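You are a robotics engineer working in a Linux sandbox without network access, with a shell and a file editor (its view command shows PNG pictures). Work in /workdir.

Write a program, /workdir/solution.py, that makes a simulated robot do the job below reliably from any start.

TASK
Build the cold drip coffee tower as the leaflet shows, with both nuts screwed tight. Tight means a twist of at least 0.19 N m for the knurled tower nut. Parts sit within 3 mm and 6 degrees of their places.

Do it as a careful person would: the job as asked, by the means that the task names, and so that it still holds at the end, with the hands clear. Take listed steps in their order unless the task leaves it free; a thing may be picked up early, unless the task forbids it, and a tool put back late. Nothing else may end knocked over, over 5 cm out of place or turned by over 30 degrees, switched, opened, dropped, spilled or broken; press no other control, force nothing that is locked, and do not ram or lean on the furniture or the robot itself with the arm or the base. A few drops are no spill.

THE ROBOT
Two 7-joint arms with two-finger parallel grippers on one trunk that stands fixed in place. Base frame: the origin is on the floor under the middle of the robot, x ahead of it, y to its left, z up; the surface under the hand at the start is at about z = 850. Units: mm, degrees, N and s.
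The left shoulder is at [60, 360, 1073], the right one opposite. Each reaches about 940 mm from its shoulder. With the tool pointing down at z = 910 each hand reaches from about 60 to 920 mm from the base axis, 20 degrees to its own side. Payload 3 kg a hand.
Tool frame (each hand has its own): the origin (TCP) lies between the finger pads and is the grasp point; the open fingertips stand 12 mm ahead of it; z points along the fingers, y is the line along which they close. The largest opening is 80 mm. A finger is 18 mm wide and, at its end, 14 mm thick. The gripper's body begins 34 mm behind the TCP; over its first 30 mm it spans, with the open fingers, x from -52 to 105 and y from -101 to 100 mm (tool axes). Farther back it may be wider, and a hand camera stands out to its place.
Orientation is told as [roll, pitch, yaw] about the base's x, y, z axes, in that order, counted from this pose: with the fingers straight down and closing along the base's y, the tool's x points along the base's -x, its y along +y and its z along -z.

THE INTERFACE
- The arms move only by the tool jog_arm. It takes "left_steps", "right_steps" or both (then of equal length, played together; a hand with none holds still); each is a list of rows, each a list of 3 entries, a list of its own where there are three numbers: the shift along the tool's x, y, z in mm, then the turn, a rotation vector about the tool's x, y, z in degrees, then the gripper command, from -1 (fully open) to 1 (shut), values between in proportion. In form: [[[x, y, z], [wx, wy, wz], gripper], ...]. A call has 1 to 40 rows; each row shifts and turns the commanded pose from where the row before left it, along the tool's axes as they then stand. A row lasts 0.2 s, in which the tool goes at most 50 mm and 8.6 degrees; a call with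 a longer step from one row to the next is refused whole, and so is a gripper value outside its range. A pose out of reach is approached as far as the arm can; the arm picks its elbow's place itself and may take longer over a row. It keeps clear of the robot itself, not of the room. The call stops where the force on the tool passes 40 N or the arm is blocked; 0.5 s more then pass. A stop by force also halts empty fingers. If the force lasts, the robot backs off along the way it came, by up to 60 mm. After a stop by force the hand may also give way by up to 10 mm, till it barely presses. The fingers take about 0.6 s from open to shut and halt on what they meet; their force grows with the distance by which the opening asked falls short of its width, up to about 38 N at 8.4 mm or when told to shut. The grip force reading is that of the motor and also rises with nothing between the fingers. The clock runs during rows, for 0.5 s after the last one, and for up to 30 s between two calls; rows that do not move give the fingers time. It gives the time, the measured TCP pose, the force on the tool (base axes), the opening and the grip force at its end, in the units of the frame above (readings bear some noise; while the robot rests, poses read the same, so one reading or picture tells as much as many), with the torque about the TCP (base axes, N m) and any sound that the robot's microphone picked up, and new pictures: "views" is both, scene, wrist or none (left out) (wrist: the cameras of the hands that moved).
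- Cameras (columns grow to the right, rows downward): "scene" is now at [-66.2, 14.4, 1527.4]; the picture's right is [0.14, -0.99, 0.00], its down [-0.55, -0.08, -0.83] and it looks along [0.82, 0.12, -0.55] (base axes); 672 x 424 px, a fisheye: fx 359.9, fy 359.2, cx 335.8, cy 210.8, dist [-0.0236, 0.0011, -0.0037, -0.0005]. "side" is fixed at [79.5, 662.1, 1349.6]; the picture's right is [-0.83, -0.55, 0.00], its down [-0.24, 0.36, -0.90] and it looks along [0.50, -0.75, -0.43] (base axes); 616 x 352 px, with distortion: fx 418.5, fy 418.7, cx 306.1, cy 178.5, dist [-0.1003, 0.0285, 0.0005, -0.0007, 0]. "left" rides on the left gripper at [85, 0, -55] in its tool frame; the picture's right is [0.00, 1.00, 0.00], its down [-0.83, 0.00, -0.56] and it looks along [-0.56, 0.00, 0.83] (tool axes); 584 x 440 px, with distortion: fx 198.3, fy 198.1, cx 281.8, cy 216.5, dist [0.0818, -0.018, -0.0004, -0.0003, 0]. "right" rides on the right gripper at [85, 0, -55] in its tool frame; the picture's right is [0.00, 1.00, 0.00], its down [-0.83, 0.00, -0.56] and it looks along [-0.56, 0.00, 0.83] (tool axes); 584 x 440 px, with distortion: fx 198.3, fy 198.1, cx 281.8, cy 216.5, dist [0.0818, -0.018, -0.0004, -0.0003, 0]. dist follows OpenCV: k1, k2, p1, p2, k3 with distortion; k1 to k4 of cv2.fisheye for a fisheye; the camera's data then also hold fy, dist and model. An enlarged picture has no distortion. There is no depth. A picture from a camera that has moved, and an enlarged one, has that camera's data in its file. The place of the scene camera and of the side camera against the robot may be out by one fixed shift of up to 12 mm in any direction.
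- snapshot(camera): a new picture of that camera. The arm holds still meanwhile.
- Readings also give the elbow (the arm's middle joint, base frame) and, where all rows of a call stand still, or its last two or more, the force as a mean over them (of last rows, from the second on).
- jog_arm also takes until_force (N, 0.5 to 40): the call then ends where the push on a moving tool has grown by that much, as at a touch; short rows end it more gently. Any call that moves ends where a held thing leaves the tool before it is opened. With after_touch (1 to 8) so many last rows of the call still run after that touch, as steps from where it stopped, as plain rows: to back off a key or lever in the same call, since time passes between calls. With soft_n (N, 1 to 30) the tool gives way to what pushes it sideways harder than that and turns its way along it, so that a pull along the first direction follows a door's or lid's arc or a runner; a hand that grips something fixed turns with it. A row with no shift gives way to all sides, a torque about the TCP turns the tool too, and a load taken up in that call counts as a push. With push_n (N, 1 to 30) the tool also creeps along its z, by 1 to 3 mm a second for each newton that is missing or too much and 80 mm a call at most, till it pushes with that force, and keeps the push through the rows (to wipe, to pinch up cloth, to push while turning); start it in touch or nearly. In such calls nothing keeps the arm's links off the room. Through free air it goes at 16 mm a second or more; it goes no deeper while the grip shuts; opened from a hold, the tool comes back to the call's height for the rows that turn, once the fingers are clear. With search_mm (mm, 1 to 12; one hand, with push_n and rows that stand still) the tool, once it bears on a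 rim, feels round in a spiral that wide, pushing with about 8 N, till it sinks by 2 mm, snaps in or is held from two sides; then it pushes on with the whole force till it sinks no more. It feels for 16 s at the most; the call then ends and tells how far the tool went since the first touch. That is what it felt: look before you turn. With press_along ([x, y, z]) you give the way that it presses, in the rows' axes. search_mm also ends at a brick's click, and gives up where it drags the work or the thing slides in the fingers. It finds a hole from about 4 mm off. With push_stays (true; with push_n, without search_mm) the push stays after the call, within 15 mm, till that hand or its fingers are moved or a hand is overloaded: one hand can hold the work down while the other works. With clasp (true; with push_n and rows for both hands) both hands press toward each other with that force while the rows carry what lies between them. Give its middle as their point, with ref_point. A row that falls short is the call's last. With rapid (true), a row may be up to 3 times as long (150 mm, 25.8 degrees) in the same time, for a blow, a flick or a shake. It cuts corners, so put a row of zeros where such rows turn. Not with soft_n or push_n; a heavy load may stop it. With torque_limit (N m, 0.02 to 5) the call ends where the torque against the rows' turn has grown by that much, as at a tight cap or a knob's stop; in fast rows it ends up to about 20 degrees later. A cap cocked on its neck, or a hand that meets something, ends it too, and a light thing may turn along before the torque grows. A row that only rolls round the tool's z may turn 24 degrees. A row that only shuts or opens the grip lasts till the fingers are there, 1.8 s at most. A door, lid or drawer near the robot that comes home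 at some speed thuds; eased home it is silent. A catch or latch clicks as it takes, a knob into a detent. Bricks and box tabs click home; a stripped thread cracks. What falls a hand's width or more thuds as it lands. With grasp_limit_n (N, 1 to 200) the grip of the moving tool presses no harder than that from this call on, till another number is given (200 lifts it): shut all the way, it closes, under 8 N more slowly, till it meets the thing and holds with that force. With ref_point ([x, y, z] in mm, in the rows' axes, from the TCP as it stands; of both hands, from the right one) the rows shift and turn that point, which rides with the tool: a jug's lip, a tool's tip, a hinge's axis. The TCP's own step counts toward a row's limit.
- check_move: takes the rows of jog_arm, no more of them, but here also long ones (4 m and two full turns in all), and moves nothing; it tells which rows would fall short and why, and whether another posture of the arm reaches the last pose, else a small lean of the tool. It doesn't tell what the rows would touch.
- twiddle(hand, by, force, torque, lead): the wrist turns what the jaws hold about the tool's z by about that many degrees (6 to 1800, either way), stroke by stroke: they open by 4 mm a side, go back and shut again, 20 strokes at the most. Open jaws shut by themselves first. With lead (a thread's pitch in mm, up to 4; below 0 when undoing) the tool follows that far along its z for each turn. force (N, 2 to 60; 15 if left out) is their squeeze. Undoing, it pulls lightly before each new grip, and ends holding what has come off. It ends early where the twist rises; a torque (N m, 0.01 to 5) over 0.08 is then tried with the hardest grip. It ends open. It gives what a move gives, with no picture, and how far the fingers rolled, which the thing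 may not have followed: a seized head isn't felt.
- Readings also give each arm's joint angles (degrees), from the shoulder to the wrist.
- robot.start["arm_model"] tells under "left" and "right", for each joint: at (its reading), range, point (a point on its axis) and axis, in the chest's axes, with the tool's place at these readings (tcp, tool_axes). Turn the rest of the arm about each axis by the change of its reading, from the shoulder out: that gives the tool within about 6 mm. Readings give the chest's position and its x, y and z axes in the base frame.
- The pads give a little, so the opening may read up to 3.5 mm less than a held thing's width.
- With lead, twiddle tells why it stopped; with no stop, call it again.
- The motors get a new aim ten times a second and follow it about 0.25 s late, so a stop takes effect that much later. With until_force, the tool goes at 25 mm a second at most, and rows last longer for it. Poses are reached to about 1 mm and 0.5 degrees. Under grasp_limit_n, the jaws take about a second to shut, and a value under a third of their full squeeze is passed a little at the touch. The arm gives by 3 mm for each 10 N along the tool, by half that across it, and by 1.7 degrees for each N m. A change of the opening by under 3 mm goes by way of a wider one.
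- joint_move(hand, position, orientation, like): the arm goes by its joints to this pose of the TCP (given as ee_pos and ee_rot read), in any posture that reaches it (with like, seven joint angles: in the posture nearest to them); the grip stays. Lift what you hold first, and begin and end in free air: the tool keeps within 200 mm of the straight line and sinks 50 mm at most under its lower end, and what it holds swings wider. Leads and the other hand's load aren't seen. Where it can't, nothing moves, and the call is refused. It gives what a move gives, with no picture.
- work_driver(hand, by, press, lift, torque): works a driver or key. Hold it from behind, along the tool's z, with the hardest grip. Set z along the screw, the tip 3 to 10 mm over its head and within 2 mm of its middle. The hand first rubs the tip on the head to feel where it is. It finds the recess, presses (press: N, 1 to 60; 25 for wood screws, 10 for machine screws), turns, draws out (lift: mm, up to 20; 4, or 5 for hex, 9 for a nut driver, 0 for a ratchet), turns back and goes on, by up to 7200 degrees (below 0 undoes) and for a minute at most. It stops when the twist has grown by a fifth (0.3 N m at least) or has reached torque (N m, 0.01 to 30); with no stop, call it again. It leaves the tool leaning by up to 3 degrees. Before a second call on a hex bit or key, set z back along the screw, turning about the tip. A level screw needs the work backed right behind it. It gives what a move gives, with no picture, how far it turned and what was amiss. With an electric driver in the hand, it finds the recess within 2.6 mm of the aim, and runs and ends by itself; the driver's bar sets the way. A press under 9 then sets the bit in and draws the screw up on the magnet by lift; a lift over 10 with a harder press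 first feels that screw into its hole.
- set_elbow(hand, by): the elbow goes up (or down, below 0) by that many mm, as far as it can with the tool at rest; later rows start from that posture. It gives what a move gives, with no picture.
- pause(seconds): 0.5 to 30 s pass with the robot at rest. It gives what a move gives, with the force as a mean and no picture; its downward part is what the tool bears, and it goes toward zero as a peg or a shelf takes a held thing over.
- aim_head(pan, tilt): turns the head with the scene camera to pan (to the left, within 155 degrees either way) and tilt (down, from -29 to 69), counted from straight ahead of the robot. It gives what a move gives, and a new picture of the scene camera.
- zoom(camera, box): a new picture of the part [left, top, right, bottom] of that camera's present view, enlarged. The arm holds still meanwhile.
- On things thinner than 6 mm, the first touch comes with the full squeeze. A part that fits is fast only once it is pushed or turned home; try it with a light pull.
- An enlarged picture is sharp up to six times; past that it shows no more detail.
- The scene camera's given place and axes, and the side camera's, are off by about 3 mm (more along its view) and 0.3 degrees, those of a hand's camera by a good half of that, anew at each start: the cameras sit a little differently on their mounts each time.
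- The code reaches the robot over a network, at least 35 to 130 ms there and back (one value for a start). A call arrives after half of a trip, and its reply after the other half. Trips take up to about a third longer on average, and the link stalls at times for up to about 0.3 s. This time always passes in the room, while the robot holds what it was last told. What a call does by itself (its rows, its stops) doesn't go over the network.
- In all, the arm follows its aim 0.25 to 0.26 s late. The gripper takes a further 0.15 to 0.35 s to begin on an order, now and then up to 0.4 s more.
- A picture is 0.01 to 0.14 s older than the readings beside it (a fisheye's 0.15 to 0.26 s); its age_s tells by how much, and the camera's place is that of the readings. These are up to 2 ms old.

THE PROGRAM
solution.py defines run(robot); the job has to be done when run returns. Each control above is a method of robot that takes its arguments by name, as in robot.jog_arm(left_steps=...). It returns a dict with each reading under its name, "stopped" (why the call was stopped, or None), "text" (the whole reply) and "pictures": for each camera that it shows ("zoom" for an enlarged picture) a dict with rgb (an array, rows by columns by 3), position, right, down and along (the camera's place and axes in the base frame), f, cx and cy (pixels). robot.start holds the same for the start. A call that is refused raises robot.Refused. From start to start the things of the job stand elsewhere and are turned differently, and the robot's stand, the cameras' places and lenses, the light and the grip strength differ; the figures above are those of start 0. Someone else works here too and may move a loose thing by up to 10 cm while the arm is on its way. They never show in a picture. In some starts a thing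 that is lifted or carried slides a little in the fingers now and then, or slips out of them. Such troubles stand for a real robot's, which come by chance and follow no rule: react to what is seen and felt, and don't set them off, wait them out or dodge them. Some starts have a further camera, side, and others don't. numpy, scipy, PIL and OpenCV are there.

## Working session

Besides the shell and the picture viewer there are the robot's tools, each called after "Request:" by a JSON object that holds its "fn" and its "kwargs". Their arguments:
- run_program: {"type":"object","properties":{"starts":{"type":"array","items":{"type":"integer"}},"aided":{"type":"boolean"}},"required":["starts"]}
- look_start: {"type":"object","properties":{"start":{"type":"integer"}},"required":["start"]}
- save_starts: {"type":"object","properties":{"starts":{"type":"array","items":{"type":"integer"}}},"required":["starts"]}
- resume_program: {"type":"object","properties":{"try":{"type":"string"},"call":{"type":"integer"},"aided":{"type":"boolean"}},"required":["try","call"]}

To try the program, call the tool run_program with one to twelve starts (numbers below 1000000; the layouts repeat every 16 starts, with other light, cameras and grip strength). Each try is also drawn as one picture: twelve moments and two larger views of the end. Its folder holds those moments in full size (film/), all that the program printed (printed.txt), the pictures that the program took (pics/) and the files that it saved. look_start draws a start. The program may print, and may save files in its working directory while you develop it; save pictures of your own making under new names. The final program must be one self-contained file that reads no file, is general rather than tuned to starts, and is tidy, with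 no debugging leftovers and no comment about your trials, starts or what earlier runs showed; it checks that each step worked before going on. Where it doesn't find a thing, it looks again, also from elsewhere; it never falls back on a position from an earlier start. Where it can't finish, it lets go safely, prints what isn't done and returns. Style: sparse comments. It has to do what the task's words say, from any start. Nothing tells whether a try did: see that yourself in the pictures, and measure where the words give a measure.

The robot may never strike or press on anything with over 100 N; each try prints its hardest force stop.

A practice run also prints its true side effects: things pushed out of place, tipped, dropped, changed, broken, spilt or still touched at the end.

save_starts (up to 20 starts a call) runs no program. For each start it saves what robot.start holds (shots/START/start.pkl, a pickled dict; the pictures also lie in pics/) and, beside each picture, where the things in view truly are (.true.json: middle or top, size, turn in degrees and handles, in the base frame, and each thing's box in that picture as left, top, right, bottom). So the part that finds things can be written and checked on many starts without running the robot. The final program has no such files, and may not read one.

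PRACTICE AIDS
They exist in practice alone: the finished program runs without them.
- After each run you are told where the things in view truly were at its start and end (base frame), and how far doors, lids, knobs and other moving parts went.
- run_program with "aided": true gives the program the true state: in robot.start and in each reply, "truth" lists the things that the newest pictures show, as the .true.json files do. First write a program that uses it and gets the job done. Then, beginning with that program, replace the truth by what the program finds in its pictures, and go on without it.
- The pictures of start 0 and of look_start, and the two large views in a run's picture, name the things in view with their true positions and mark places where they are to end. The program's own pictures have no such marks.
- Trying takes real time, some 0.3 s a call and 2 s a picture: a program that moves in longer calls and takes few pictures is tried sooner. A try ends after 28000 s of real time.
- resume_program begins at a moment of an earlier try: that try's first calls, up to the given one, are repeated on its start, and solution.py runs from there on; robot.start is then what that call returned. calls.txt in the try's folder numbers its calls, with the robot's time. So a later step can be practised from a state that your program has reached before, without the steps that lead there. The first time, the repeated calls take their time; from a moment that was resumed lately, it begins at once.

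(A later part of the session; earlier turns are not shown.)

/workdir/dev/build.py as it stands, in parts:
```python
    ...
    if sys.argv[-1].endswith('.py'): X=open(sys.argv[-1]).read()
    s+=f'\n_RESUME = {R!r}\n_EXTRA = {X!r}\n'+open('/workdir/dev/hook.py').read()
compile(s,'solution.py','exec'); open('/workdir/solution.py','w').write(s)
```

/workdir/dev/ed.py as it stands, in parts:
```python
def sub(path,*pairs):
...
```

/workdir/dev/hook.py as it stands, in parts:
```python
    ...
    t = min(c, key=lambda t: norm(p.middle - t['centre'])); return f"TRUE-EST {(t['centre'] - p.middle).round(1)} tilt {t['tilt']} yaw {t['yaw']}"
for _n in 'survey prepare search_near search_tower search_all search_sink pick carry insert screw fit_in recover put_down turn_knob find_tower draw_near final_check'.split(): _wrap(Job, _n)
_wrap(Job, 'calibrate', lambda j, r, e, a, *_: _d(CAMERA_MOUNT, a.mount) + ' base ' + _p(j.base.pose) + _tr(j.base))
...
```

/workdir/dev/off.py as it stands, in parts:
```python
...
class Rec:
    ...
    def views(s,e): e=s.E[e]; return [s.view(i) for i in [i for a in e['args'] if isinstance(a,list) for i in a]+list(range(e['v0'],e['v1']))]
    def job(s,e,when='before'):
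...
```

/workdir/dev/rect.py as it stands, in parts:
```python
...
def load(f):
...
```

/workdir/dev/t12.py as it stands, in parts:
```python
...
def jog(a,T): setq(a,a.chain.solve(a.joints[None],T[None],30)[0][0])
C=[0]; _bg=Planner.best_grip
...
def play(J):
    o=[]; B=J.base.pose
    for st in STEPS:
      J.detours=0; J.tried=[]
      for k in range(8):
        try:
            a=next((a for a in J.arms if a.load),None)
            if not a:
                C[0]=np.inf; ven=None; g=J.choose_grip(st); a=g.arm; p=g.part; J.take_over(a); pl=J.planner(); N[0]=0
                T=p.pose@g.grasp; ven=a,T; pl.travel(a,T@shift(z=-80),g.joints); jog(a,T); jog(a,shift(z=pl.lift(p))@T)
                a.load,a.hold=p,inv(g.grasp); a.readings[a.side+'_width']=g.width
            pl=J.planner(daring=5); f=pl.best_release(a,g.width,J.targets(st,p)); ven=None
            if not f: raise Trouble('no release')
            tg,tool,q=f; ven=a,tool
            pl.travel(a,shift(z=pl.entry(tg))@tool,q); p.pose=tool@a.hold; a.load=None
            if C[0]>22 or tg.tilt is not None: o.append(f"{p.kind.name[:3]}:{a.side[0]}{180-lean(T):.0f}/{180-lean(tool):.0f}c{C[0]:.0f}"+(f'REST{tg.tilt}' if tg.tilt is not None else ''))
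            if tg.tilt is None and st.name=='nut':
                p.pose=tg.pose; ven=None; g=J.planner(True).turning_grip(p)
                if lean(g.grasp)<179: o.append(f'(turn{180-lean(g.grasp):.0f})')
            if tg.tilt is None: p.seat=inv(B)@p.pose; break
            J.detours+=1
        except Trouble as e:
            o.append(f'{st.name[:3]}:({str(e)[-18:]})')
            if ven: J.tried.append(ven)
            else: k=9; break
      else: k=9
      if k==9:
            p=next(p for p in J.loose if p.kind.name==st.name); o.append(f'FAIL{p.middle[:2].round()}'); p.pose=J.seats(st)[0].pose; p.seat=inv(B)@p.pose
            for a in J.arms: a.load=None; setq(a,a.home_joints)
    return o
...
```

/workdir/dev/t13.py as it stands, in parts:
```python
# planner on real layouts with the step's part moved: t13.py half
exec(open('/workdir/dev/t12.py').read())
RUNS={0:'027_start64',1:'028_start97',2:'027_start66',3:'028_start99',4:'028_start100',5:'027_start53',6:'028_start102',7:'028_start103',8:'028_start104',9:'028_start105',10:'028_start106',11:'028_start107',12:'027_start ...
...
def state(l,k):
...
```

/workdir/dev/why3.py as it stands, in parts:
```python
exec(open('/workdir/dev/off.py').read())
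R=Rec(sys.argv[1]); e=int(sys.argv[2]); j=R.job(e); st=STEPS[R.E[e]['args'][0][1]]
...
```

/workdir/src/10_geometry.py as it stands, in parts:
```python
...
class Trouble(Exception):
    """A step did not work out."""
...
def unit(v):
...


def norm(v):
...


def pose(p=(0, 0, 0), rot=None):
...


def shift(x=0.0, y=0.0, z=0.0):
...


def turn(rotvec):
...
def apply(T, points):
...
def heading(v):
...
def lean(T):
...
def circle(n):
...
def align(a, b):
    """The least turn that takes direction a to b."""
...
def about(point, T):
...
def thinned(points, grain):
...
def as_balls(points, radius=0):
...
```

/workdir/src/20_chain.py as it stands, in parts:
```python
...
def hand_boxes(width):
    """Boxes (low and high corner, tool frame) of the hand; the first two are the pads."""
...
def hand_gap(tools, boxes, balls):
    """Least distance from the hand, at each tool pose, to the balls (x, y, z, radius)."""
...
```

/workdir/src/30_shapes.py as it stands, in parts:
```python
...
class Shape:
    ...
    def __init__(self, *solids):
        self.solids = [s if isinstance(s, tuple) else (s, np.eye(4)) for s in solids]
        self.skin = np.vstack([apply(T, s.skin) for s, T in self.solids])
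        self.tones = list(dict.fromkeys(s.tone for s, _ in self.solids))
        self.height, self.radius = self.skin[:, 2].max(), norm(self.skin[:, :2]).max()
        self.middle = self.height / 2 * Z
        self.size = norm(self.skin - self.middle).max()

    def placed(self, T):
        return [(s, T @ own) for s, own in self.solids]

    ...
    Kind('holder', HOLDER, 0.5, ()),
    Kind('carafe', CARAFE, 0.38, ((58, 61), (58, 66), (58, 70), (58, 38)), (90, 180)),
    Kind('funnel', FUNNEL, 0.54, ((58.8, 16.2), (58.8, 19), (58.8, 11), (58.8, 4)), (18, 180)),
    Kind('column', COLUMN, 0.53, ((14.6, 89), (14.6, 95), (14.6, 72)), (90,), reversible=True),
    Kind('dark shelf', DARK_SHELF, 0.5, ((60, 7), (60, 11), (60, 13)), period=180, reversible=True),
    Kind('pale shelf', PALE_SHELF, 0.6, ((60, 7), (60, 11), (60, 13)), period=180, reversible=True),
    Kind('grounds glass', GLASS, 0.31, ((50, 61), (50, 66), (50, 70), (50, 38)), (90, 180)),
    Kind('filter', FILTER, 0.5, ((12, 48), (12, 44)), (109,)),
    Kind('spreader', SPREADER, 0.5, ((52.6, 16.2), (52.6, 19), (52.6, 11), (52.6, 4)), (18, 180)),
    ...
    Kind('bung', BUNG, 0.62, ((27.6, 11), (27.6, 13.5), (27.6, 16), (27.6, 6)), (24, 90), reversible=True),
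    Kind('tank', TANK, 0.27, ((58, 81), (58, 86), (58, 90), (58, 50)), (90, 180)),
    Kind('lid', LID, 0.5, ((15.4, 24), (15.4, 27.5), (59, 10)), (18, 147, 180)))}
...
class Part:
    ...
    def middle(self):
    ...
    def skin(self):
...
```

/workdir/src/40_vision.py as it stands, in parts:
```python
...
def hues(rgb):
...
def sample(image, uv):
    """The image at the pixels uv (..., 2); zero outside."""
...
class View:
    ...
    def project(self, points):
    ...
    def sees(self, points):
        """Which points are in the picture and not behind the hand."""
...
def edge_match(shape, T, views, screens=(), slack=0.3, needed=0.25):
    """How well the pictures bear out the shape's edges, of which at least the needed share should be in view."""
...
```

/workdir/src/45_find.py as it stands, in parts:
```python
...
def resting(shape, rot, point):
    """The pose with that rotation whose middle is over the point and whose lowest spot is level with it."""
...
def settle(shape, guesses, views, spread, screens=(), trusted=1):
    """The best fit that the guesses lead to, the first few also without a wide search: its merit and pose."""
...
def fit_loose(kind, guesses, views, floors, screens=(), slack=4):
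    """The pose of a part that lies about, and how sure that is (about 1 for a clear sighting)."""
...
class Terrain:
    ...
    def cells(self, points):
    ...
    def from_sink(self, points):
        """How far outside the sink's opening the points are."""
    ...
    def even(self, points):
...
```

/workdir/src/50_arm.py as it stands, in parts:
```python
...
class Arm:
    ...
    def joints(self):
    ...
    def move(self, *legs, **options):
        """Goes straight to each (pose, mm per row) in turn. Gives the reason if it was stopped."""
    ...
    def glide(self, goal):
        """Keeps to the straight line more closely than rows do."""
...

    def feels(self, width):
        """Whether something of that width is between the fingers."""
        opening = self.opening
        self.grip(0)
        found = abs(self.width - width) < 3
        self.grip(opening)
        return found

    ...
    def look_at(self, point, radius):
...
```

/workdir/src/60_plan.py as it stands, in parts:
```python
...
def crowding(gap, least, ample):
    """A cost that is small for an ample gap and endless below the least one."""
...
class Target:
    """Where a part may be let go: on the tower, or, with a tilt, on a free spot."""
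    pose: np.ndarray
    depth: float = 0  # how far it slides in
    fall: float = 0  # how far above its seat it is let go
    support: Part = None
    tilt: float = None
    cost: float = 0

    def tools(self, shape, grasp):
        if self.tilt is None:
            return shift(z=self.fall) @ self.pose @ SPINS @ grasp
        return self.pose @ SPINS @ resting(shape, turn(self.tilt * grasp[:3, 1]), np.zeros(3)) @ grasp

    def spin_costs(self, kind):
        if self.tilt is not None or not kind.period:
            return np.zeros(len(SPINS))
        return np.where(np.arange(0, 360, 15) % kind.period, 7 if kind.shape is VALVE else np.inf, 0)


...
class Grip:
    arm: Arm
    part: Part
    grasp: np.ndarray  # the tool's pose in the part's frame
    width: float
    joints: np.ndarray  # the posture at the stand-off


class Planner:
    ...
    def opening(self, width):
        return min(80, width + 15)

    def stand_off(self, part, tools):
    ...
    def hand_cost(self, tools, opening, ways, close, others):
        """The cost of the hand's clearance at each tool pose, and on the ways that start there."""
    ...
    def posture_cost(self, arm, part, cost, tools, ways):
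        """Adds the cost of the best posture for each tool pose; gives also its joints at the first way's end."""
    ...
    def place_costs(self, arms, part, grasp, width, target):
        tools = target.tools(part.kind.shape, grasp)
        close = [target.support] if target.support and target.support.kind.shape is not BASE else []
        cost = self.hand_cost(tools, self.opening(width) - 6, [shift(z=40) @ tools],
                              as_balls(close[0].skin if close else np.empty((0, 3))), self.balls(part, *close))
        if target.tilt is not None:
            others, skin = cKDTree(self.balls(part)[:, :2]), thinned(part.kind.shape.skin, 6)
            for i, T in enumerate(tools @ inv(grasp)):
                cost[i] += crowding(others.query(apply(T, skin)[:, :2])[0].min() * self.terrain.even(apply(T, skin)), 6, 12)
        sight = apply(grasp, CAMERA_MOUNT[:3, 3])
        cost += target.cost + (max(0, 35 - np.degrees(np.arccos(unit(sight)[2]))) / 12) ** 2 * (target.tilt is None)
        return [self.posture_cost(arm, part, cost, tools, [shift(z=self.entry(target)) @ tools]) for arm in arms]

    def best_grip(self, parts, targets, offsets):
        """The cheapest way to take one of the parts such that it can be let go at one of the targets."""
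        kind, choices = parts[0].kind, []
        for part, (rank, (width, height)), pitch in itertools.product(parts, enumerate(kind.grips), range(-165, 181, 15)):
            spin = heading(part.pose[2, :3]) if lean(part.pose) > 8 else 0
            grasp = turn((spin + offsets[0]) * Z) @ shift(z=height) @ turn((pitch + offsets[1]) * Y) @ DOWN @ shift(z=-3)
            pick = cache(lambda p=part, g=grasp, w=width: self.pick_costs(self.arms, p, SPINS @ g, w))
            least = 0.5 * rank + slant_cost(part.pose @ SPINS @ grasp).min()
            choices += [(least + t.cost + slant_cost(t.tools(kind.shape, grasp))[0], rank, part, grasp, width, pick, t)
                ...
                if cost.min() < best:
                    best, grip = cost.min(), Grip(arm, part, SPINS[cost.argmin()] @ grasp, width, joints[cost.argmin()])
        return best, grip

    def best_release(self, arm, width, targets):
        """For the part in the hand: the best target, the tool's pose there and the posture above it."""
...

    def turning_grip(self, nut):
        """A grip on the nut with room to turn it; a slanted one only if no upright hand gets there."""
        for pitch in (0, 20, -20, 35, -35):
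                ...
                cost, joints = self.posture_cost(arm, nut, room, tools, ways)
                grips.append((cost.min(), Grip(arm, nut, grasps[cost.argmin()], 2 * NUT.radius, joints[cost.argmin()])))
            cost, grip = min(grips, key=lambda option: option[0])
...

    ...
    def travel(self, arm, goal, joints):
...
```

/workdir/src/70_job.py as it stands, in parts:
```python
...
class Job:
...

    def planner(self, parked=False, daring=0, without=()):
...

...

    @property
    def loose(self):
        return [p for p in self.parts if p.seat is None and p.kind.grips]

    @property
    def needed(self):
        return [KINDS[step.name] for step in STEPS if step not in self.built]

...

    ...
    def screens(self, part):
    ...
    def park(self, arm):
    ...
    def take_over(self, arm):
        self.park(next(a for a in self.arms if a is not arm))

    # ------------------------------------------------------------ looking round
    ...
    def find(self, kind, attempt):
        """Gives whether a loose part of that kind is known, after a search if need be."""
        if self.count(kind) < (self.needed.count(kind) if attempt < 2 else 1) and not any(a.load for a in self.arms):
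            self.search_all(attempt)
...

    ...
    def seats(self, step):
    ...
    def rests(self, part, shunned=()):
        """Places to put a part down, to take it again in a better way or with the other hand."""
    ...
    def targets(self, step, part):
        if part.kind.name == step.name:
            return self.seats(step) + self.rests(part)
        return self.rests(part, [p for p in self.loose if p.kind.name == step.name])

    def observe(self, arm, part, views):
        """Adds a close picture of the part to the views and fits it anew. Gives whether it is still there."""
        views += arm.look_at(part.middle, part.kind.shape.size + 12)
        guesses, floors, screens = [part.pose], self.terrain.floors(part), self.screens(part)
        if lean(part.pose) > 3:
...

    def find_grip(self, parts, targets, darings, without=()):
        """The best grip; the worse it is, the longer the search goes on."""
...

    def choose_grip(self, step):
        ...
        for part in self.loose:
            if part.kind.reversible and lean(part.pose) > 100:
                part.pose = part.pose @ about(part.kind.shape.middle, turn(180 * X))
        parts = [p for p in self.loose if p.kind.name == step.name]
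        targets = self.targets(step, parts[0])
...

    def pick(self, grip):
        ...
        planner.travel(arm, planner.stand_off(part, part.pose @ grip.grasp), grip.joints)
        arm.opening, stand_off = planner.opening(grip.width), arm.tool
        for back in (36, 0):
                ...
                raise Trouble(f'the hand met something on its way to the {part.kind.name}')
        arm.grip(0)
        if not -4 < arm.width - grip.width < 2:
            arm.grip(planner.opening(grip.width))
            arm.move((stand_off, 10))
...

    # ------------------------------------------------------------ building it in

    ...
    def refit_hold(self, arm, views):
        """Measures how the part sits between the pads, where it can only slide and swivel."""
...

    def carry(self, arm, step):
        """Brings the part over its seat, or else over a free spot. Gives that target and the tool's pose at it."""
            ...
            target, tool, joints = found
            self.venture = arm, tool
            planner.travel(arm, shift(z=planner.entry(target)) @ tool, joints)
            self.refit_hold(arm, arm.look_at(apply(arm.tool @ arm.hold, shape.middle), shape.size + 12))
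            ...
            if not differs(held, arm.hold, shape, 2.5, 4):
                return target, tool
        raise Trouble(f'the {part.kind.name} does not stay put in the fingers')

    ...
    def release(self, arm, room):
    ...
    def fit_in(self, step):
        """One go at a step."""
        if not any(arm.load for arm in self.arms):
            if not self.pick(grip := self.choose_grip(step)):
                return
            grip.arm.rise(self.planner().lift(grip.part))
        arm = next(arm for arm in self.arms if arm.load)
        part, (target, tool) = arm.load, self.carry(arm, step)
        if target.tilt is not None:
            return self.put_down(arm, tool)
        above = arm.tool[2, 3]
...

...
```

```bash
cd /workdir; cat > dev/flip.py <<'E'
exec(open('/workdir/dev/off.py').read())
cv2.setNumThreads(1)
def flipped(shape,T):
    z=shape.skin[norm(shape.skin[:,:2])>shape.radius-1,2]
    return T@about((z.min()+z.max())/2*Z,turn(180*X))
def step_at(T,v):
    # greenness step across the mouth's arcs that lie within the silhouette
    g=cv2.GaussianBlur(hues(v.rgb),(0,0),1.5); o=[]
    e=apply(inv(T),v.eye); c=circle(48); facing=(c@unit(e*(1,1,0)))*np.sign(e[2]-72); c=c[facing>0.5]
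    a,b=(apply(T,r*c+72*Z) for r in (21,34)); ok=v.sees(a)&v.sees(b)
    if ok.sum()<4: return np.zeros(3)
    return np.median(sample(g,v.project(b))[ok]-sample(g,v.project(a))[ok],0)
for run in sorted(glob.glob('/workdir/runs/02[78]_*')):
    R=Rec(run.split('/')[-1])
    for e,E in enumerate(R.E):
        if E['name']=='observe' and E['args'][1][2] in sys.argv[1].split(',') and E['args'][2]:
            j=R.job(e,'after'); p=j.parts[E['args'][1][1]]; V=R.views(e); sh=p.kind.shape; sc=j.screens(p); o=[]
            for T in (p.pose,flipped(sh,p.pose)):
                s,T=settle(sh,[T],V,(2,2,2,3,3,FIXED),sc); o.append(f"{s/p.kind.usual:.2f} e{edge_match(sh,T,V,sc,0.1):.3f} "+(' '.join(f'{step_at(T,v)[2]:.3f}' for v in V) if sh is CARAFE else ''))
            print(run[-8:],e,p.kind.name,round(lean(p.pose)),*o,sep=' | ')
E
python3 dev/flip.py carafe
```

```text
_start53 | 10 | carafe | 0 | 1.15 e0.481 0.037 0.012 | 1.02 e0.418 0.035 -0.022
_start55 | 10 | carafe | 0 | 0.81 e0.445 -0.061 -0.077 | 0.75 e0.407 0.027 0.027
_start56 | 11 | carafe | 0 | 0.87 e0.454 -0.028 -0.082 | 0.67 e0.351 0.009 0.002
_start60 | 10 | carafe | 0 | 1.01 e0.435 0.017 -0.006 | 0.89 e0.377 0.046 0.001
_start62 | 10 | carafe | 0 | 0.93 e0.473 0.036 -0.057 | 0.88 e0.432 0.048 0.048
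_start63 | 10 | carafe | 0 | 1.06 e0.450 0.033 0.013 | 0.94 e0.395 0.047 0.006
_start64 | 10 | carafe | 0 | 0.94 e0.381 0.062 -0.012 | 0.81 e0.333 -0.012 0.006
_start66 | 10 | carafe | 10 | 0.92 e0.468 0.067 -0.026 | 0.78 e0.391 -0.053 -0.006
start100 | 10 | carafe | 0 | 0.90 e0.398 0.022 0.002 | 0.84 e0.360 0.030 0.005
start102 | 10 | carafe | 0 | 0.80 e0.470 -0.040 -0.077 | 0.73 e0.414 0.054 0.046
start103 | 10 | carafe | 0 | 0.81 e0.404 -0.053 -0.065 | 0.75 e0.370 0.047 0.033
start104 | 11 | carafe | 0 | 0.88 e0.455 -0.060 -0.078 | 0.70 e0.352 0.004 -0.003
start105 | 16 | carafe | 0 | 0.90 e0.435 0.022 0.010 | 0.74 e0.356 0.037 0.046
start106 | 10 | carafe | 0 | 0.92 e0.409 0.084 -0.040 | 0.85 e0.378 0.038 0.044
start107 | 10 | carafe | 0 | 0.83 e0.331 0.018 0.011 | 0.75 e0.295 -0.002 -0.024
start107 | 17 | carafe | 155 | 0.84 e0.355 -0.011 -0.007 | 0.96 e0.410 0.061 -0.014
start107 | 26 | carafe | 94 | 0.86 e0.309 0.041 0.038 | 0.90 e0.337 0.071 0.081
start107 | 32 | carafe | 95 | 0.82 e0.299 0.052 0.030 | 0.88 e0.323 0.063 0.087
start107 | 42 | carafe | 90 | 0.84 e0.328 -0.077 -0.076 | 0.87 e0.345 0.053 0.042
start109 | 10 | carafe | 0 | 0.98 e0.427 0.035 0.017 | 0.83 e0.323 0.055 -0.012
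_start97 | 10 | carafe | 0 | 0.98 e0.413 0.037 -0.019 | 0.93 e0.379 0.044 0.022
_start99 | 10 | carafe | 0 | 0.95 e0.430 0.048 0.054 | 0.84 e0.373 0.032 0.039
```

```bash
cd /workdir; python3 dev/flip.py "grounds glass,tank,nut,funnel,spreader,lid" > /tmp/flip; python3 - <<'E'
import collections
d=collections.defaultdict(list)
for l in open('/tmp/flip'):
    p=l.split(' | '); a,b=p[4].split(),p[5].split(); d[p[2]].append((round(float(b[1][1:])/float(a[1][1:]),2),round(float(b[0])/float(a[0]),2),int(p[3])))
for k,v in d.items(): print(k,len(v),sorted(v)[::-1][:6])
E
cat /tmp/t13a /tmp/t13b
```

```text
funnel 22 [(0.73, 0.74, 0), (0.7, 0.72, 0), (0.69, 0.69, 0), (0.67, 0.66, 0), (0.62, 0.62, 0), (0.62, 0.62, 0)]
grounds glass 18 [(0.86, 0.88, 0), (0.86, 0.85, 0), (0.84, 0.8, 0), (0.82, 0.85, 0), (0.82, 0.82, 0), (0.81, 0.81, 0)]
spreader 16 [(0.79, 0.81, 0), (0.78, 0.78, 0), (0.78, 0.75, 0), (0.76, 0.77, 0), (0.76, 0.76, 0), (0.75, 0.85, 12)]
nut 32 [(0.88, 0.89, 0), (0.87, 0.93, 0), (0.87, 0.88, 0), (0.86, 0.88, 0), (0.86, 0.88, 0), (0.85, 0.84, 0)]
tank 16 [(0.73, 0.78, 0), (0.69, 0.72, 0), (0.68, 0.77, 0), (0.67, 0.71, 0), (0.67, 0.7, 0), (0.66, 0.68, 88)]
lid 16 [(0.71, 0.77, 0), (0.71, 0.7, 0), (0.66, 0.67, 18), (0.65, 0.65, 0), (0.62, 0.7, 16), (0.62, 0.63, 0)]
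FAIL (0, 6, 3) filter [ 760. -460.] 109 base [512. -92.] 4s
FAIL (2, 6, 0) filter [607. -91.] 109 base [712. -44.] 3s
c54 (4, 15, 2) tank [ 811. -198.] 90 base [513.  19.] 2s
FAIL (4, 15, 3) tank [ 813. -273.] 90 base [513.  19.] 10s
c53 (1, 0, 4) carafe [ 807. -201.] 90 base [627.  26.] 3s
FAIL (1, 6, 0) filter [ 816. -161.] 109 base [627.  26.] 4s
FAIL (1, 6, 1) filter [765. -52.] 109 base [627.  26.] 5s
FAIL (1, 6, 2) filter [ 775. -163.] 109 base [627.  26.] 5s
FAIL (1, 6, 5) filter [ 718. -190.] 109 base [627.  26.] 4s
FAIL (3, 0, 4) carafe [849. -18.] 90 base [620. -63.] 22s
c65 (3, 0, 5) carafe [825.  10.] 90 base [620. -63.] 8s
```

```bash
cd /workdir; cat dev/ed.py; sleep 420; cat /tmp/t13a /tmp/t13b | grep -v filter
```

```text
def sub(path,*pairs):
    import glob
    p=glob.glob('/workdir/src/'+path+'*')[0] if path[0].isdigit() else '/workdir/'+path; s=open(p).read()
    for a,b in zip(pairs[::2],pairs[1::2]):
        if isinstance(a,tuple):
            assert s.count(a[0])==1,(s.count(a[0]),a[0]); i=s.index(a[0]); k=s.index(a[1],i+1) if a[1] else len(s); s=s[:i]+b+s[k:]
        else:
            assert s.count(a)==1,(s.count(a),a); s=s.replace(a,b)
    open(p,'w').write(s)
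c54 (4, 15, 2) tank [ 811. -198.] 90 base [513.  19.] 2s
FAIL (4, 15, 3) tank [ 813. -273.] 90 base [513.  19.] 10s
FAIL (4, 15, 5) tank [ 807. -282.] 90 base [513.  19.] 9s
c74 (6, 0, 5) carafe [835.  71.] 90 base [648. -10.] 12s
c63 (8, 0, 0) carafe [ 878. -330.] 90 base [618.  31.] 6s
FAIL (8, 5, 3) grounds glass [ 888. -218.] 90 base [618.  31.] 8s
FAIL (10, 0, 4) carafe [864.  45.] 90 base [643.  28.] 11s
c43 (10, 1, 3) funnel [855. -68.] 0 base [643.  28.] 3s
c44 (14, 0, 2) carafe [826.  73.] 0 base [669.  -6.] 8s
c45 (14, 0, 4) carafe [844.  76.] 0 base [669.  -6.] 6s
c56 (14, 5, 0) grounds glass [ 893. -173.] 90 base [669.  -6.] 2s
FAIL (14, 5, 3) grounds glass [ 928. -181.] 90 base [669.  -6.] 8s
total 510
c53 (1, 0, 4) carafe [ 807. -201.] 90 base [627.  26.] 3s
FAIL (3, 0, 4) carafe [849. -18.] 90 base [620. -63.] 22s
c65 (3, 0, 5) carafe [825.  10.] 90 base [620. -63.] 8s
c48 (3, 1, 0) funnel [808. -47.] 0 base [620. -63.] 6s
c53 (3, 1, 2) funnel [819. -55.] 0 base [620. -63.] 6s
c51 (3, 1, 5) funnel [822. -69.] 0 base [620. -63.] 5s
c68 (3, 15, 5) tank [ 896. -255.] 90 base [620. -63.] 4s
c59 (5, 0, 3) carafe [ 735. -306.] 90 base [ 494. -106.] 7s
c65 (9, 0, 1) carafe [757. -36.] 90 base [619. -17.] 12s
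c41OTHER (9, 0, 5) carafe [741.   9.] 90 base [619. -17.] 9s
FAIL (9, 5, 0) grounds glass [ 914. -293.] 90 base [619. -17.] 7s
c57 (15, 0, 0) carafe [ 845. -168.] 90 base [610.  83.] 2s
c61 (15, 0, 2) carafe [ 819. -120.] 90 base [610.  83.] 3s
total 528
```

```bash
cd /workdir; for d in runs/0{17,19,20,23,26,27,28}_*; do [ -f $d/log.txt ] || continue; grep -E ' \. |slipped' $d/log.txt | grep -B2 -m3 'slipped' | grep -v '^--' | sed -E 's/ +/ /g; s/ F \[.*\] w/ w/; s/\] \[[^]]*\]/]/' | uniq -f4 | cut -c1-150; done
```

```text
 336 441.4 . jog_a r 1 [699.7, -22.0, 870.8] w 52.0 
 337 443.9 . jog_a r 9 [699.3, -22.2, 985.0] w 0.1 stopped in row 9 (right hand): the held thing left the tool; the commanded pose is now the measured
 337 443.9 ! fit_in Trouble('the spreader slipped out of the fingers')
 434 570.2 . jog_a l 1 [475.1, 264.8, 877.1] w 58.8 
 435 573.1 . jog_a l 8 [476.1, 264.7, 985.2] w 0.1 stopped in row 8 (left hand): the held thing left the tool; the commanded pose is now the measured 
 435 573.1 ! fit_in Trouble('the pale shelf slipped out of the fingers')
 340 481.4 . joint l 0 [363.6, -69.6, 1258.3] w 50.4 
 341 483.3 . joint l 0 [494.5, -106.9, 1155.8] w 0.2 stopped (left hand): the held thing left the tool; the commanded pose is now the measured one 
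 341 483.3 ! carry Trouble('the spreader slipped out of the fingers')
 417 523.1 . jog_a l 1 [745.5, 191.2, 955.1] w 14.6 
 418 525.6 . jog_a l 8 [744.5, 190.3, 1072.4] w 0.2 stopped in row 8 (left hand): the held thing left the tool; the commanded pose is now the measured
 418 525.6 ! fit_in Trouble('the column slipped out of the fingers')
 523 1069.5 . jog_a r 1 [603.3, -40.5, 1115.4] w 24.8 
 524 1071.2 . jog_a r 5 [604.0, -40.9, 1144.7] w 0.0 stopped in row 5 (right hand): the held thing left the tool; the commanded pose is now the measur
 524 1071.2 ! fit_in Trouble('the nut slipped out of the fingers')
 421 557.9 . jog_a l 1 [743.7, 140.2, 954.7] w 14.7 
 422 560.1 . jog_a l 8 [745.4, 141.9, 1053.7] w 0.1 stopped in row 8 (left hand): the held thing left the tool; the commanded pose is now the measured
 422 560.1 ! fit_in Trouble('the column slipped out of the fingers')
 279 366.1 . jog_a l 9 [498.8, 42.0, 1038.3] w 50.0 
 280 367.2 . joint l 0 [498.1, 44.0, 1046.5] w 0.1 stopped (left hand): the held thing left the tool; the commanded pose is now the measured one 
 280 367.2 ! carry Trouble('the grounds glass slipped out of the fingers')
 589 1136.8 . jog_a r 1 [599.5, -337.0, 882.8] w 15.3 
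 590 1139.2 . jog_a r 9 [599.9, -336.2, 990.4] w 0.0 stopped in row 9 (right hand): the held thing left the tool; the commanded pose is now the measur
 590 1139.2 ! fit_in Trouble('the valve slipped out of the fingers')
 143 215.8 . jog_a r 1 [696.5, 86.5, 948.9] w 14.7 
 144 218.0 . jog_a r 8 [696.9, 88.4, 1062.8] w 0.0 
 144 218.0 ! fit_in Trouble('the column slipped out of the fingers')
 84 106.4 . jog_a r 1 [510.5, -95.4, 930.8] w 56.7 
 85 109.0 . jog_a r 8 [509.7, -96.8, 1048.5] w 0.1 stopped in row 8 (right hand): the held thing left the tool; the commanded pose is now the measured
 85 109.0 ! fit_in Trouble('the carafe slipped out of the fingers')
 599 1053.7 . jog_a l 1 [568.4, 359.2, 863.7] w 25.9 
 600 1056.1 . jog_a l 9 [568.0, 359.0, 988.1] w 0.0 
 600 1056.1 ! fit_in Trouble('the bung slipped out of the fingers')
 450 585.5 . jog_a l 1 [575.5, 165.9, 877.4] w 59.0 
 451 588.5 . jog_a l 8 [572.7, 165.1, 986.4] w 0.0 stopped in row 8 (left hand): the held thing left the tool; the commanded pose is now the measured 
 451 588.5 ! fit_in Trouble('the pale shelf slipped out of the fingers')
```

```bash
cd /workdir; cp -r src keep/src_028; cat > /tmp/e.py <<'E'
exec(open('/workdir/dev/ed.py').read())
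sub('30','''        self.size = norm(self.skin - self.middle).max()
''','''        self.size = norm(self.skin - self.middle).max()
        waist = self.skin[norm(self.skin[:, :2]) > self.radius - 1, 2]
        self.flip = about((waist.min() + waist.max()) / 2 * Z, turn(180 * X))
''')
sub('60','''    joints: np.ndarray  # the posture at the stand-off
''','''    opening: float
    joints: np.ndarray  # the posture at the stand-off
''','''        return min(80, width + 15)
''','''        return min(80, width + 15 - self.daring / 2.5)
''',('''            spin = heading(part.pose[2, :3]) if''','''            pick = cache('''),'''            spin, rot = heading(part.pose[2, :3]) * (lean(part.pose) > 8), turn((pitch + offsets[1]) * Y)
            lying = 70 < lean(part.pose) < 120  # then the pads keep to its upper side, clear of the floor
            side = lying * np.sign(rot[0, 2]) * max(4, 9 * np.abs(rot[0, :3]).sum() + 1.8 - width / 2)
            grasp = turn((spin + offsets[0]) * Z) @ shift(side, 0, height) @ rot @ DOWN @ shift(z=-3)
''','''                    best, grip = cost.min(), Grip(arm, part, SPINS[cost.argmin()] @ grasp, width, joints[cost.argmin()])
''','''                    best, i = cost.min(), cost.argmin()
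                    grip = Grip(arm, part, SPINS[i] @ grasp, width, self.opening(width), joints[i])
''','2 * NUT.radius, joints','2 * NUT.radius, 40, joints',
'self.hand_cost(tools, self.opening(width) - 6,','self.hand_cost(tools, width + 9,')
sub('70','''            if part.kind.reversible and lean(part.pose) > 100:
                part.pose = part.pose @ about(part.kind.shape.middle, turn(180 * X))
''','''            if part.kind.reversible and part.pose[:3, 2] @ (Z - X / 4) < 0:
                part.pose = part.pose @ part.kind.shape.flip
''','arm.opening, stand_off = planner.opening(grip.width), arm.tool','arm.opening, stand_off = grip.opening, arm.tool',
'arm.grip(planner.opening(grip.width))','arm.grip(grip.opening)',
('''        views += arm.look_at(part.middle, part.kind.shape.size + 12)
        guesses,''','    def find_grip'),'''        kind, shape = part.kind, part.kind.shape
        views += arm.look_at(part.middle, shape.size + 12)
        guesses, floors, screens = [part.pose], self.terrain.floors(part), self.screens(part)
        if lean(part.pose) > 3:
            guesses += [about(part.middle, turn(10 * part.pose[:3, :3] @ axis)) @ part.pose for axis in circle(4)]
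        fits = [fit_loose(kind, guesses, views, floors, screens, 2)]
        if 180 in kind.leans and (len(views) > 1 or lean(part.pose) > 60):
            fits.append(fit_loose(kind, [fits[0][1] @ shape.flip], views, floors, screens, 2))
        score, T = max(fits, key=lambda fit: edge_match(shape, fit[1], views, screens, 0.1) * (1 + 0.03 * fit[1][2, 2]))
        if edge_match(shape, T, views[-1:], screens) / kind.usual + min(score, 0.55) < 1.1:
            return False
        part.pose = T
        return True

''')
E
python3 /tmp/e.py
cat > dev/t14.py <<'E'
# planner: the step's part has fallen over somewhere near where it stood
exec(open('/workdir/dev/t13.py').read())
def fallen(l,k,n):
    rg=np.random.default_rng([l,k,n]); J=state(l,k); p=[p for p in J.loose if p.kind.name==STEPS[k].name][0]; L=J.terrain.level
    J.parts=[o for o in J.parts if o is p or o.kind is not p.kind or o.seat is not None]
    if p.middle[2]<L or not p.kind.leans: return J,None
    others=cKDTree(np.vstack([o.skin for o in J.parts if o is not p])[:,:2]); bd=J.terrain.backdrop; was=p.pose
    for _ in range(60):
        d=rg.uniform(20,110)*apply(turn(rg.uniform(0,360)*Z),X); at=np.r_[(was[:3,3]+d)[:2],L]; at[2]+=np.clip(J.terrain.heights[tuple(J.terrain.cells(at[None])[0])],0,8)
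        p.pose=resting(p.kind.shape,turn(rg.uniform(0,360)*Z)@turn(rg.choice([a for a in p.kind.leans if a>30])*Y),at)
        if others.query(p.skin[:,:2])[0].min()>4 and J.terrain.even(p.skin) and cKDTree(bd[:,:3]).query(p.skin)[0].min()>22 and J.terrain.from_sink(p.skin).min()>0 and at[0]>380: return J,p
    return J,None
if sys.argv[0].endswith('t14.py'):
  ALL=STEPS; tot=0
  for l,k,n in eval(sys.argv[1]):
        STEPS=ALL
        try: J,p=fallen(l,k,n)
        except ValueError: continue
        if p is None: continue
        t0=time.time(); h=f'{p.kind.name} {p.middle[:2].round()} {lean(p.pose):.0f}'; STEPS=ALL[k:k+1]; o=play(J); print((l,k,n),h,f'{time.time()-t0:.0f}s',*[x[4:] if x[3]==':' else x for x in o][-4:],flush=True)
E
(timeout 3000 python3 dev/t14.py "[(l,k,0) for l in range(0,16,2) for k in (0,1,2,5,6,7,9,11,13,14,15,16)]" > /tmp/t14a 2>&1 &) ; timeout 560 python3 dev/t14.py "[(l,k,0) for l in range(1,16,2) for k in (0,1,2,5,6,7,9,11,13,14,15,16)]" > /tmp/t14b 2>&1; cat /tmp/t14a /tmp/t14b | wc -l;  cat /tmp/t14a /tmp/t14b | grep FAIL | sort -t, -k2 -n
```

```text
126
(1, 0, 0) carafe [ 810. -243.] 180 5s ( where it was seen) FAIL[ 810. -243.]
(2, 0, 0) carafe [ 614. -321.] 180 8s ( where it was seen) FAIL[ 614. -321.]
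(3, 0, 0) carafe [777.  23.] 180 6s ( where it was seen) FAIL[777.  23.]
(5, 0, 0) carafe [ 740. -451.] 180 5s ( where it was seen) FAIL[ 740. -451.]
(0, 1, 0) funnel [ 689. -144.] 180 7s ( where it was seen) FAIL[ 689. -144.]
(13, 1, 0) funnel [ 497. -218.] 180 2s ( where it was seen) FAIL[ 497. -218.]
(2, 1, 0) funnel [ 607. -282.] 180 2s ( where it was seen) FAIL[ 607. -282.]
(3, 1, 0) funnel [774. -90.] 180 6s ( where it was seen) FAIL[774. -90.]
(5, 1, 0) funnel [672. -45.] 180 5s ( where it was seen) FAIL[672. -45.]
(7, 1, 0) funnel [ 584. -140.] 180 2s ( where it was seen) FAIL[ 584. -140.]
(9, 1, 0) funnel [ 575. -219.] 180 2s ( where it was seen) FAIL[ 575. -219.]
(11, 2, 0) column [718. 132.] 90 11s ( where it was seen) FAIL[718. 132.]
(5, 2, 0) column [619.  63.] 90 6s ( where it was seen) FAIL[619.  63.]
(11, 7, 0) spreader [ 767. -320.] 180 5s ( where it was seen) FAIL[ 767. -320.]
(13, 7, 0) spreader [ 625. -139.] 180 2s ( where it was seen) FAIL[ 625. -139.]
(15, 7, 0) spreader [ 897. -328.] 180 4s ( where it was seen) FAIL[ 897. -328.]
(2, 7, 0) spreader [ 546. -165.] 180 3s ( where it was seen) FAIL[ 546. -165.]
(3, 7, 0) spreader [ 529. -223.] 180 2s ( where it was seen) FAIL[ 529. -223.]
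(5, 7, 0) spreader [ 402. -190.] 180 6s ( where it was seen) FAIL[ 402. -190.]
(7, 7, 0) spreader [ 508. -171.] 180 2s ( where it was seen) FAIL[ 508. -171.]
(9, 7, 0) spreader [ 596. -387.] 180 5s ( where it was seen) FAIL[ 596. -387.]
(0, 9, 0) column [766. 182.] 90 10s ( where it was seen) FAIL[766. 182.]
(0, 11, 0) nut [639. 417.] 180 3s ( where it was seen) FAIL[639. 417.]
(13, 11, 0) nut [545. 416.] 180 3s ( where it was seen) FAIL[545. 416.]
(2, 11, 0) nut [504.  22.] 180 2s ( where it was seen) FAIL[504.  22.]
(5, 11, 0) nut [410. 362.] 180 3s ( where it was seen) FAIL[410. 362.]
(1, 14, 0) bung [576. 287.] 90 6s ( where it was seen) FAIL[576. 287.]
(7, 14, 0) bung [841. 211.] 90 4s ( where it was seen) FAIL[841. 212.]
(13, 15, 0) tank [730. -79.] 180 4s ( where it was seen) FAIL[730. -79.]
(15, 15, 0) tank [ 630. -342.] 180 4s ( where it was seen) FAIL[ 630. -342.]
(9, 15, 0) tank [ 891. -222.] 180 4s ( where it was seen) FAIL[ 891. -222.]
(0, 16, 0) lid [ 605. -436.] 147 2s ( where it was seen) FAIL[ 605. -436.]
(1, 16, 0) lid [ 629. -389.] 147 2s ( where it was seen) FAIL[ 629. -389.]
(11, 16, 0) lid [ 554. -266.] 180 2s ( where it was seen) FAIL[ 554. -266.]
(13, 16, 0) lid [ 503. -357.] 147 5s ( where it was seen) FAIL[ 503. -357.]
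(15, 16, 0) lid [613. -15.] 147 3s ( where it was seen) FAIL[613. -15.]
(3, 16, 0) lid [ 597. -443.] 180 1s ( where it was seen) FAIL[ 597. -443.]
(5, 16, 0) lid [ 429. -393.] 147 3s ( where it was seen) FAIL[ 429. -393.]
(7, 16, 0) lid [819.  43.] 147 1s ( where it was seen) FAIL[819.  43.]
(9, 16, 0) lid [ 753. -191.] 180 2s ( where it was seen) FAIL[ 753. -191.]
```

```bash
cd /workdir; pkill -f t14.py; sed -n 1,112p src/10_geometry.py
```

```text
"""Builds the cold drip coffee tower. Units: mm, degrees, N. Poses are 4x4 matrices in the base frame."""
import itertools
from contextlib import suppress
from dataclasses import dataclass
from functools import cache, cached_property

import cv2
import numpy as np
from scipy.sparse.csgraph import dijkstra
from scipy.spatial import cKDTree
from scipy.spatial.transform import Rotation

X, Y, Z = np.eye(3)
COUNTER = 850
WORK_AREA = (270, -620), (1020, 620)


class Trouble(Exception):
    """A step did not work out."""


class Blocked(Trouble):
    """An arm cannot go where it should."""


# ---------------------------------------------------------------- geometry

def unit(v):
    v = np.asarray(v, float)
    return v / np.maximum(np.linalg.norm(v, axis=-1, keepdims=True), 1e-12)


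def norm(v):
    return np.sqrt(np.einsum('...i,...i', v, v))


def pose(p=(0, 0, 0), rot=None):
    T = np.eye(4)
    T[:3, 3] = p
    if rot is not None:
        T[:3, :3] = rot
    return T


def shift(x=0.0, y=0.0, z=0.0):
    return pose((x, y, z))


def turn(rotvec):
    return pose(rot=cv2.Rodrigues(np.radians(np.asarray(rotvec, float)))[0])


def rotvec(T):
    return Rotation.from_matrix(T[..., :3, :3]).as_rotvec(degrees=True)


def inv(T):
    return np.linalg.inv(T)


def apply(T, points):
    return np.asarray(points, float) @ T[:3, :3].T + T[:3, 3]


def blend(A, B, s):
    T = turn(s * rotvec(B @ inv(A))) @ A
    T[:3, 3] = (1 - s) * A[:3, 3] + s * B[:3, 3]
    return T


def wrap(angle, period=360):
    return (angle + period / 2) % period - period / 2


def heading(v):
    return np.degrees(np.arctan2(v[..., 1], v[..., 0]))


def lean(T):
    return np.degrees(np.arccos(np.clip(T[..., 2, 2], -1, 1)))


def circle(n):
    a = np.arange(n) * 2 * np.pi / n
    return np.stack([np.cos(a), np.sin(a), 0 * a], -1)


def corners(lo, hi):
    return np.array(list(itertools.product(*zip(lo, hi))), float)


def align(a, b):
    """The least turn that takes direction a to b."""
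    axis = np.cross(a, b)
    return turn(unit(axis) * np.degrees(np.arctan2(norm(axis), np.dot(a, b))))


def about(point, T):
    return pose(point) @ T @ pose(-np.asarray(point))


def thinned(points, grain):
    return points[np.unique(np.floor(points[:, :3] / grain) @ (1, 1e3, 1e6), return_index=True)[1]]


def as_balls(points, radius=0):
    return np.column_stack([points, np.full(len(points), float(radius))])


DOWN = pose(rot=np.diag([-1.0, 1.0, -1.0]))
```

```bash
cd /workdir; cat > /tmp/e.py <<'E'
exec(open('/workdir/dev/ed.py').read())
sub('30','(58, 70), (58, 38))','(58, 70), (58, 38), (58, 10))','(50, 70), (50, 38))','(50, 70), (50, 38), (50, 20))','(58, 90), (58, 50))','(58, 90), (58, 50), (58, 22))',
'(14.6, 72))','(14.6, 72), (14.6, 45), (14.6, 12))','((12, 48), (12, 44))','((12, 48), (12, 44), (42, 2))')
sub('60','''    """Where a part may be let go: on the tower, or, with a tilt, on a free spot."""
''','''    """Where a part may be let go: on the tower; with a tilt, on a free spot; without a pose, into the other hand."""
''','''        if self.tilt is None:
            return shift(z=self.fall)''','''        if self.pose is None:
            return SPINS @ DOWN
        if self.tilt is None:
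            return shift(z=self.fall)''',
'''        tools = target.tools(part.kind.shape, grasp)
''','''        if target.pose is None:
            cost = min([np.inf] + [cost for cost, *_ in self.second_grasps(part, grasp, width)])
            return [(np.full(len(SPINS), target.cost + cost), SPINS)] * len(arms)
        tools = target.tools(part.kind.shape, grasp)
''','''    def turning_grip(self, nut):
''','''    def second_grasps(self, part, grasp, width):
        """Ways for the other hand to take a part that is held like this: cost, grasp and width."""
        lattice = np.mgrid[:1:15j, :1:15j, :1:15j].reshape(3, -1).T
        hand = as_balls(apply(grasp, thinned(np.vstack([a + lattice * (b - a) for a, b in hand_boxes(width + 6)]), 4)))
        for (rank, (span, height)), pitch in itertools.product(enumerate(part.kind.grips[:3]), (0, 25, -25)):
            tools, boxes = SPINS @ shift(z=height) @ turn(pitch * Y) @ DOWN @ shift(z=-3), hand_boxes(span + 6)
            cost = 0.5 * rank + crowding(hand_gap(tools, boxes, as_balls(part.kind.shape.skin)), 1, 1)
            for back in (0, 20, 45):
                todo = np.isfinite(cost)
                cost[todo] += crowding(hand_gap(tools[todo] @ shift(z=-back), boxes, hand), 4, 8)
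            if cost.min() < np.inf:
                yield cost.min(), tools[cost.argmin()], span

    def meeting(self, arm, other, targets):
        """Where the arm holds its part out, in which posture, and how the other one takes it."""
        part, options = arm.load, []
        for cost, grasp, width in self.second_grasps(part, inv(arm.hold), arm.width):
            cost += min(self.place_costs([other], part, grasp, width, t)[0][0].min() for t in targets if t.pose is not None)
            facing = align(Z - (arm.hold @ grasp)[:3, 2], -arm.outward * Y)
            tools = np.array([shift(x, 0, self.top + 150) @ turn(yaw * Z) @ turn(roll * Y) @ facing for x, yaw, roll
                              in itertools.product((470, 550), (-20, 0, 20), range(0, 360, 30))])
            takes, cost = tools @ arm.hold @ grasp, np.full(len(tools), cost)
            cost, joints = self.posture_cost(arm, part, cost, tools, [tools, tools @ shift(z=-STAND_OFF)])
            cost, ready = self.posture_cost(other, part, cost, takes, [takes @ shift(z=-STAND_OFF)])
            if cost[i := cost.argmin()] < np.inf:
                options.append((cost[i], tools[i], joints[i], Grip(other, part, grasp, width, width + 10, ready[i])))
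        if not options:
            raise Trouble(f'the {part.kind.name} cannot be passed to the other hand')
        return min(options, key=lambda option: option[0])[1:]

    def turning_grip(self, nut):
''')
sub('70','''    @property
    def loose(self):
''','''    @property
    def carrier(self):
        return next((arm for arm in self.arms if arm.load), None)

    @property
    def loose(self):
''','''        self.park(next(a for a in self.arms if a is not arm))
''','''        self.park(self.arms[arm is self.arms[0]])
''',' and not any(a.load for a in self.arms):',' and not self.carrier:',
'''            return self.seats(step) + self.rests(part)
''','''            return [*self.seats(step), *self.rests(part), Target(None, tilt=0, cost=55 + 10 * self.detours)]
''',('    def carry(self, arm, step):','''            self.venture = arm, tool
'''),'''    def hand_over(self, arm, step):
        """Passes the part to the other hand, which takes it from its top."""
        part, other = arm.load, self.arms[arm is self.arms[0]]
        self.refit_hold(arm, arm.look_at(apply(arm.tool @ arm.hold, part.kind.shape.middle), part.kind.shape.size + 12))
        self.detours += 1
        tool, joints, grip = self.planner(parked=True).meeting(arm, other, self.targets(step, part))
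        self.planner().travel(arm, tool, joints)
        part.pose = arm.tool @ arm.hold
        self.planner().travel(other, part.pose @ grip.grasp @ shift(z=-STAND_OFF), grip.joints)
        try:
            other.grip(grip.opening)
            other.glide(part.pose @ grip.grasp)
            if other.take(grip):
                self.release(arm, 10)
        finally:
            idle = other if arm.load else arm
            idle.glide(idle.aim @ shift(z=-STAND_OFF))
            self.park(idle)

    def carry(self, step):
        """Brings the part over its seat, or else over a free spot. Gives the arm, that target and the tool's pose at it."""
        part, shape = self.carrier.load, self.carrier.load.kind.shape
        for _ in range(5):
            arm, planner, stood = self.carrier, self.planner(daring=5), self.base.pose
            held, found = arm.hold, planner.best_release(arm, arm.width + 1, self.targets(step, part))
            if not found:
                raise Trouble(f'there is no way to put the {part.kind.name} down')
            target, tool, joints = found
            if target.pose is None:
                self.hand_over(arm, step)
                continue
''','''                return target, tool
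''','''                return arm, target, tool
''','''        if not any(arm.load for arm in self.arms):
''','''        if not self.carrier:
''',('''        arm = next(arm for arm in self.arms if arm.load)
''','''        if target.tilt is not None:
            return self.put'''),'''        part, (arm, target, tool) = self.carrier.load, self.carry(step)
''',('''        arm.grip(0)
        if not -4''','''    # ------------------------------------------------------------ building it in'''),'''        if not arm.take(grip):
            arm.move((stand_off, 10))
            raise Trouble(f'the fingers missed the {part.kind.name}')
        return True

''')
sub('50','''    def feels(self, width):
''','''    def take(self, grip):
        """Shuts the fingers, which centres the part between them. Gives whether it is there."""
        self.grip(0)
        if not -4 < self.width - grip.width < 2:
            self.grip(grip.opening)
            return False
        hold = inv(self.tool) @ grip.part.pose
        pinch = apply(hold, apply(grip.grasp, 3 * Z))
        self.load, self.hold = grip.part, shift(y=-pinch[1]) @ about(pinch, align(hold[:3, 2], hold[:3, 2] * (1, 0, 1))) @ hold
        return True

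    def feels(self, width):
''')
sub('dev/hook.py','draw_near final_check','hand_over')
sub('dev/t12.py','''            tg,tool,q=f; ven=a,tool
''','''            tg,tool,q=f
            if tg.pose is None:
                b=J.arms[a is J.arms[0]]; J.detours+=1; tool,q,g=J.planner(True).meeting(a,b,J.targets(st,p)); J.planner().travel(a,tool,q); p.pose=tool@a.hold
                J.planner().travel(b,p.pose@g.grasp@shift(z=-80),g.joints); jog(b,p.pose@g.grasp); b.load,b.hold,a.load=p,inv(g.grasp),None; b.readings[b.side+'_width']=g.width
                jog(a,tool@shift(z=-80)); J.park(a); o.append(f'{a.side[0]}{180-lean(T):.0f}c{C[0]:.0f}HAND'); continue
            ven=a,tool
''')
E
python3 /tmp/e.py; L=$(cat /tmp/t14a /tmp/t14b | grep FAIL | sed 's/).*/),/' | tr -d '\n'); echo "[$L]" > /tmp/L14; (timeout 3000 python3 dev/t14.py "[$L][::2]" > /tmp/t14c 2>&1 &) ; timeout 560 python3 dev/t14.py "[$L][1::2]" > /tmp/t14d 2>&1; cat /tmp/t14c /tmp/t14d | sort -t, -k2 -n | cut -c1-170
```

```text
  arm.swing(T, q)
(1, 0, 0) carafe [ 810. -243.] 180 4s r35/55c56REST-90
(2, 0, 0) carafe [ 614. -321.] 180 8s r0c58HAND l0/0c58REST0
(3, 0, 0) carafe [777.  23.] 180 6s l10c59HAND r10/0c59
(5, 0, 0) carafe [ 740. -451.] 180 8s r0c58HAND l0/0c58
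/workdir/src/60_plan.py:297: UserWarning: Gimbal lock detected. Setting third angle to zero since it is not possible to uniquely determine all angles.
(0, 1, 0) funnel [ 689. -144.] 180 9s r5c59HAND l5/0c59
(13, 1, 0) funnel [ 497. -218.] 180 8s r0c59HAND l0/0c59
(2, 1, 0) funnel [ 607. -282.] 180 9s r0c59HAND l0/0c59REST0
(3, 1, 0) funnel [774. -90.] 180 14s r15c63HAND l15/0c63
(5, 1, 0) funnel [672. -45.] 180 11s l5c59HAND r5/0c59
(7, 1, 0) funnel [ 584. -140.] 180 7s r0c59HAND l0/0c59
(9, 1, 0) funnel [ 575. -219.] 180 8s r0c59HAND l0/0c59
(11, 2, 0) column [718. 132.] 90 2s l15/75c29
(5, 2, 0) column [619.  63.] 90 9s ( where it was seen) FAIL[619.  63.]
(11, 7, 0) spreader [ 767. -320.] 180 8s r0c58HAND l0/0c58
(13, 7, 0) spreader [ 625. -139.] 180 8s r0c59HAND l0/0c59
(15, 7, 0) spreader [ 897. -328.] 180 9s ( where it was seen) FAIL[ 897. -328.]
(2, 7, 0) spreader [ 546. -165.] 180 8s r0c59HAND l0/25c59
(3, 7, 0) spreader [ 529. -223.] 180 9s r0c59HAND l0/0c59
(5, 7, 0) spreader [ 402. -190.] 180 8s l15c59HAND r15/0c59
(7, 7, 0) spreader [ 508. -171.] 180 7s r0c59HAND l0/0c59
(9, 7, 0) spreader [ 596. -387.] 180 9s r5c62HAND l5/0c62
(0, 9, 0) column [766. 182.] 90 16s ( where it was seen) FAIL[766. 182.]
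(0, 11, 0) nut [639. 417.] 180 7s l15c60HAND r15/0c60
(13, 11, 0) nut [545. 416.] 180 5s l0c59HAND r0/0c59
(2, 11, 0) nut [504.  22.] 180 5s l0c59HAND r0/0c59
(5, 11, 0) nut [410. 362.] 180 8s l15c60HAND r15/0c60
(1, 14, 0) bung [576. 287.] 90 7s ( where it was seen) FAIL[576. 287.]
(7, 14, 0) bung [841. 211.] 90 5s ( where it was seen) FAIL[841. 212.]
(13, 15, 0) tank [730. -79.] 180 3s r45/45c56REST-90
(9, 15, 0) tank [ 891. -222.] 180 4s r40/50c59REST-90
(0, 16, 0) lid [ 605. -436.] 147 9s r9c60HAND l9/0c60
(1, 16, 0) lid [ 629. -389.] 147 7s r6c58HAND l6/0c58
(11, 16, 0) lid [ 554. -266.] 180 6s r5c57HAND l5/0c57
(15, 16, 0) lid [613. -15.] 147 7s r9c58HAND l9/0c58
(3, 16, 0) lid [ 597. -443.] 180 8s r30c58HAND l30/25c58
(5, 16, 0) lid [ 429. -393.] 147 7s r18c58HAND l18/0c58
(7, 16, 0) lid [819.  43.] 147 2s ( where it was seen) FAIL[819.  43.]
(9, 16, 0) lid [ 753. -191.] 180 7s r15c58HAND l15/0c58
```

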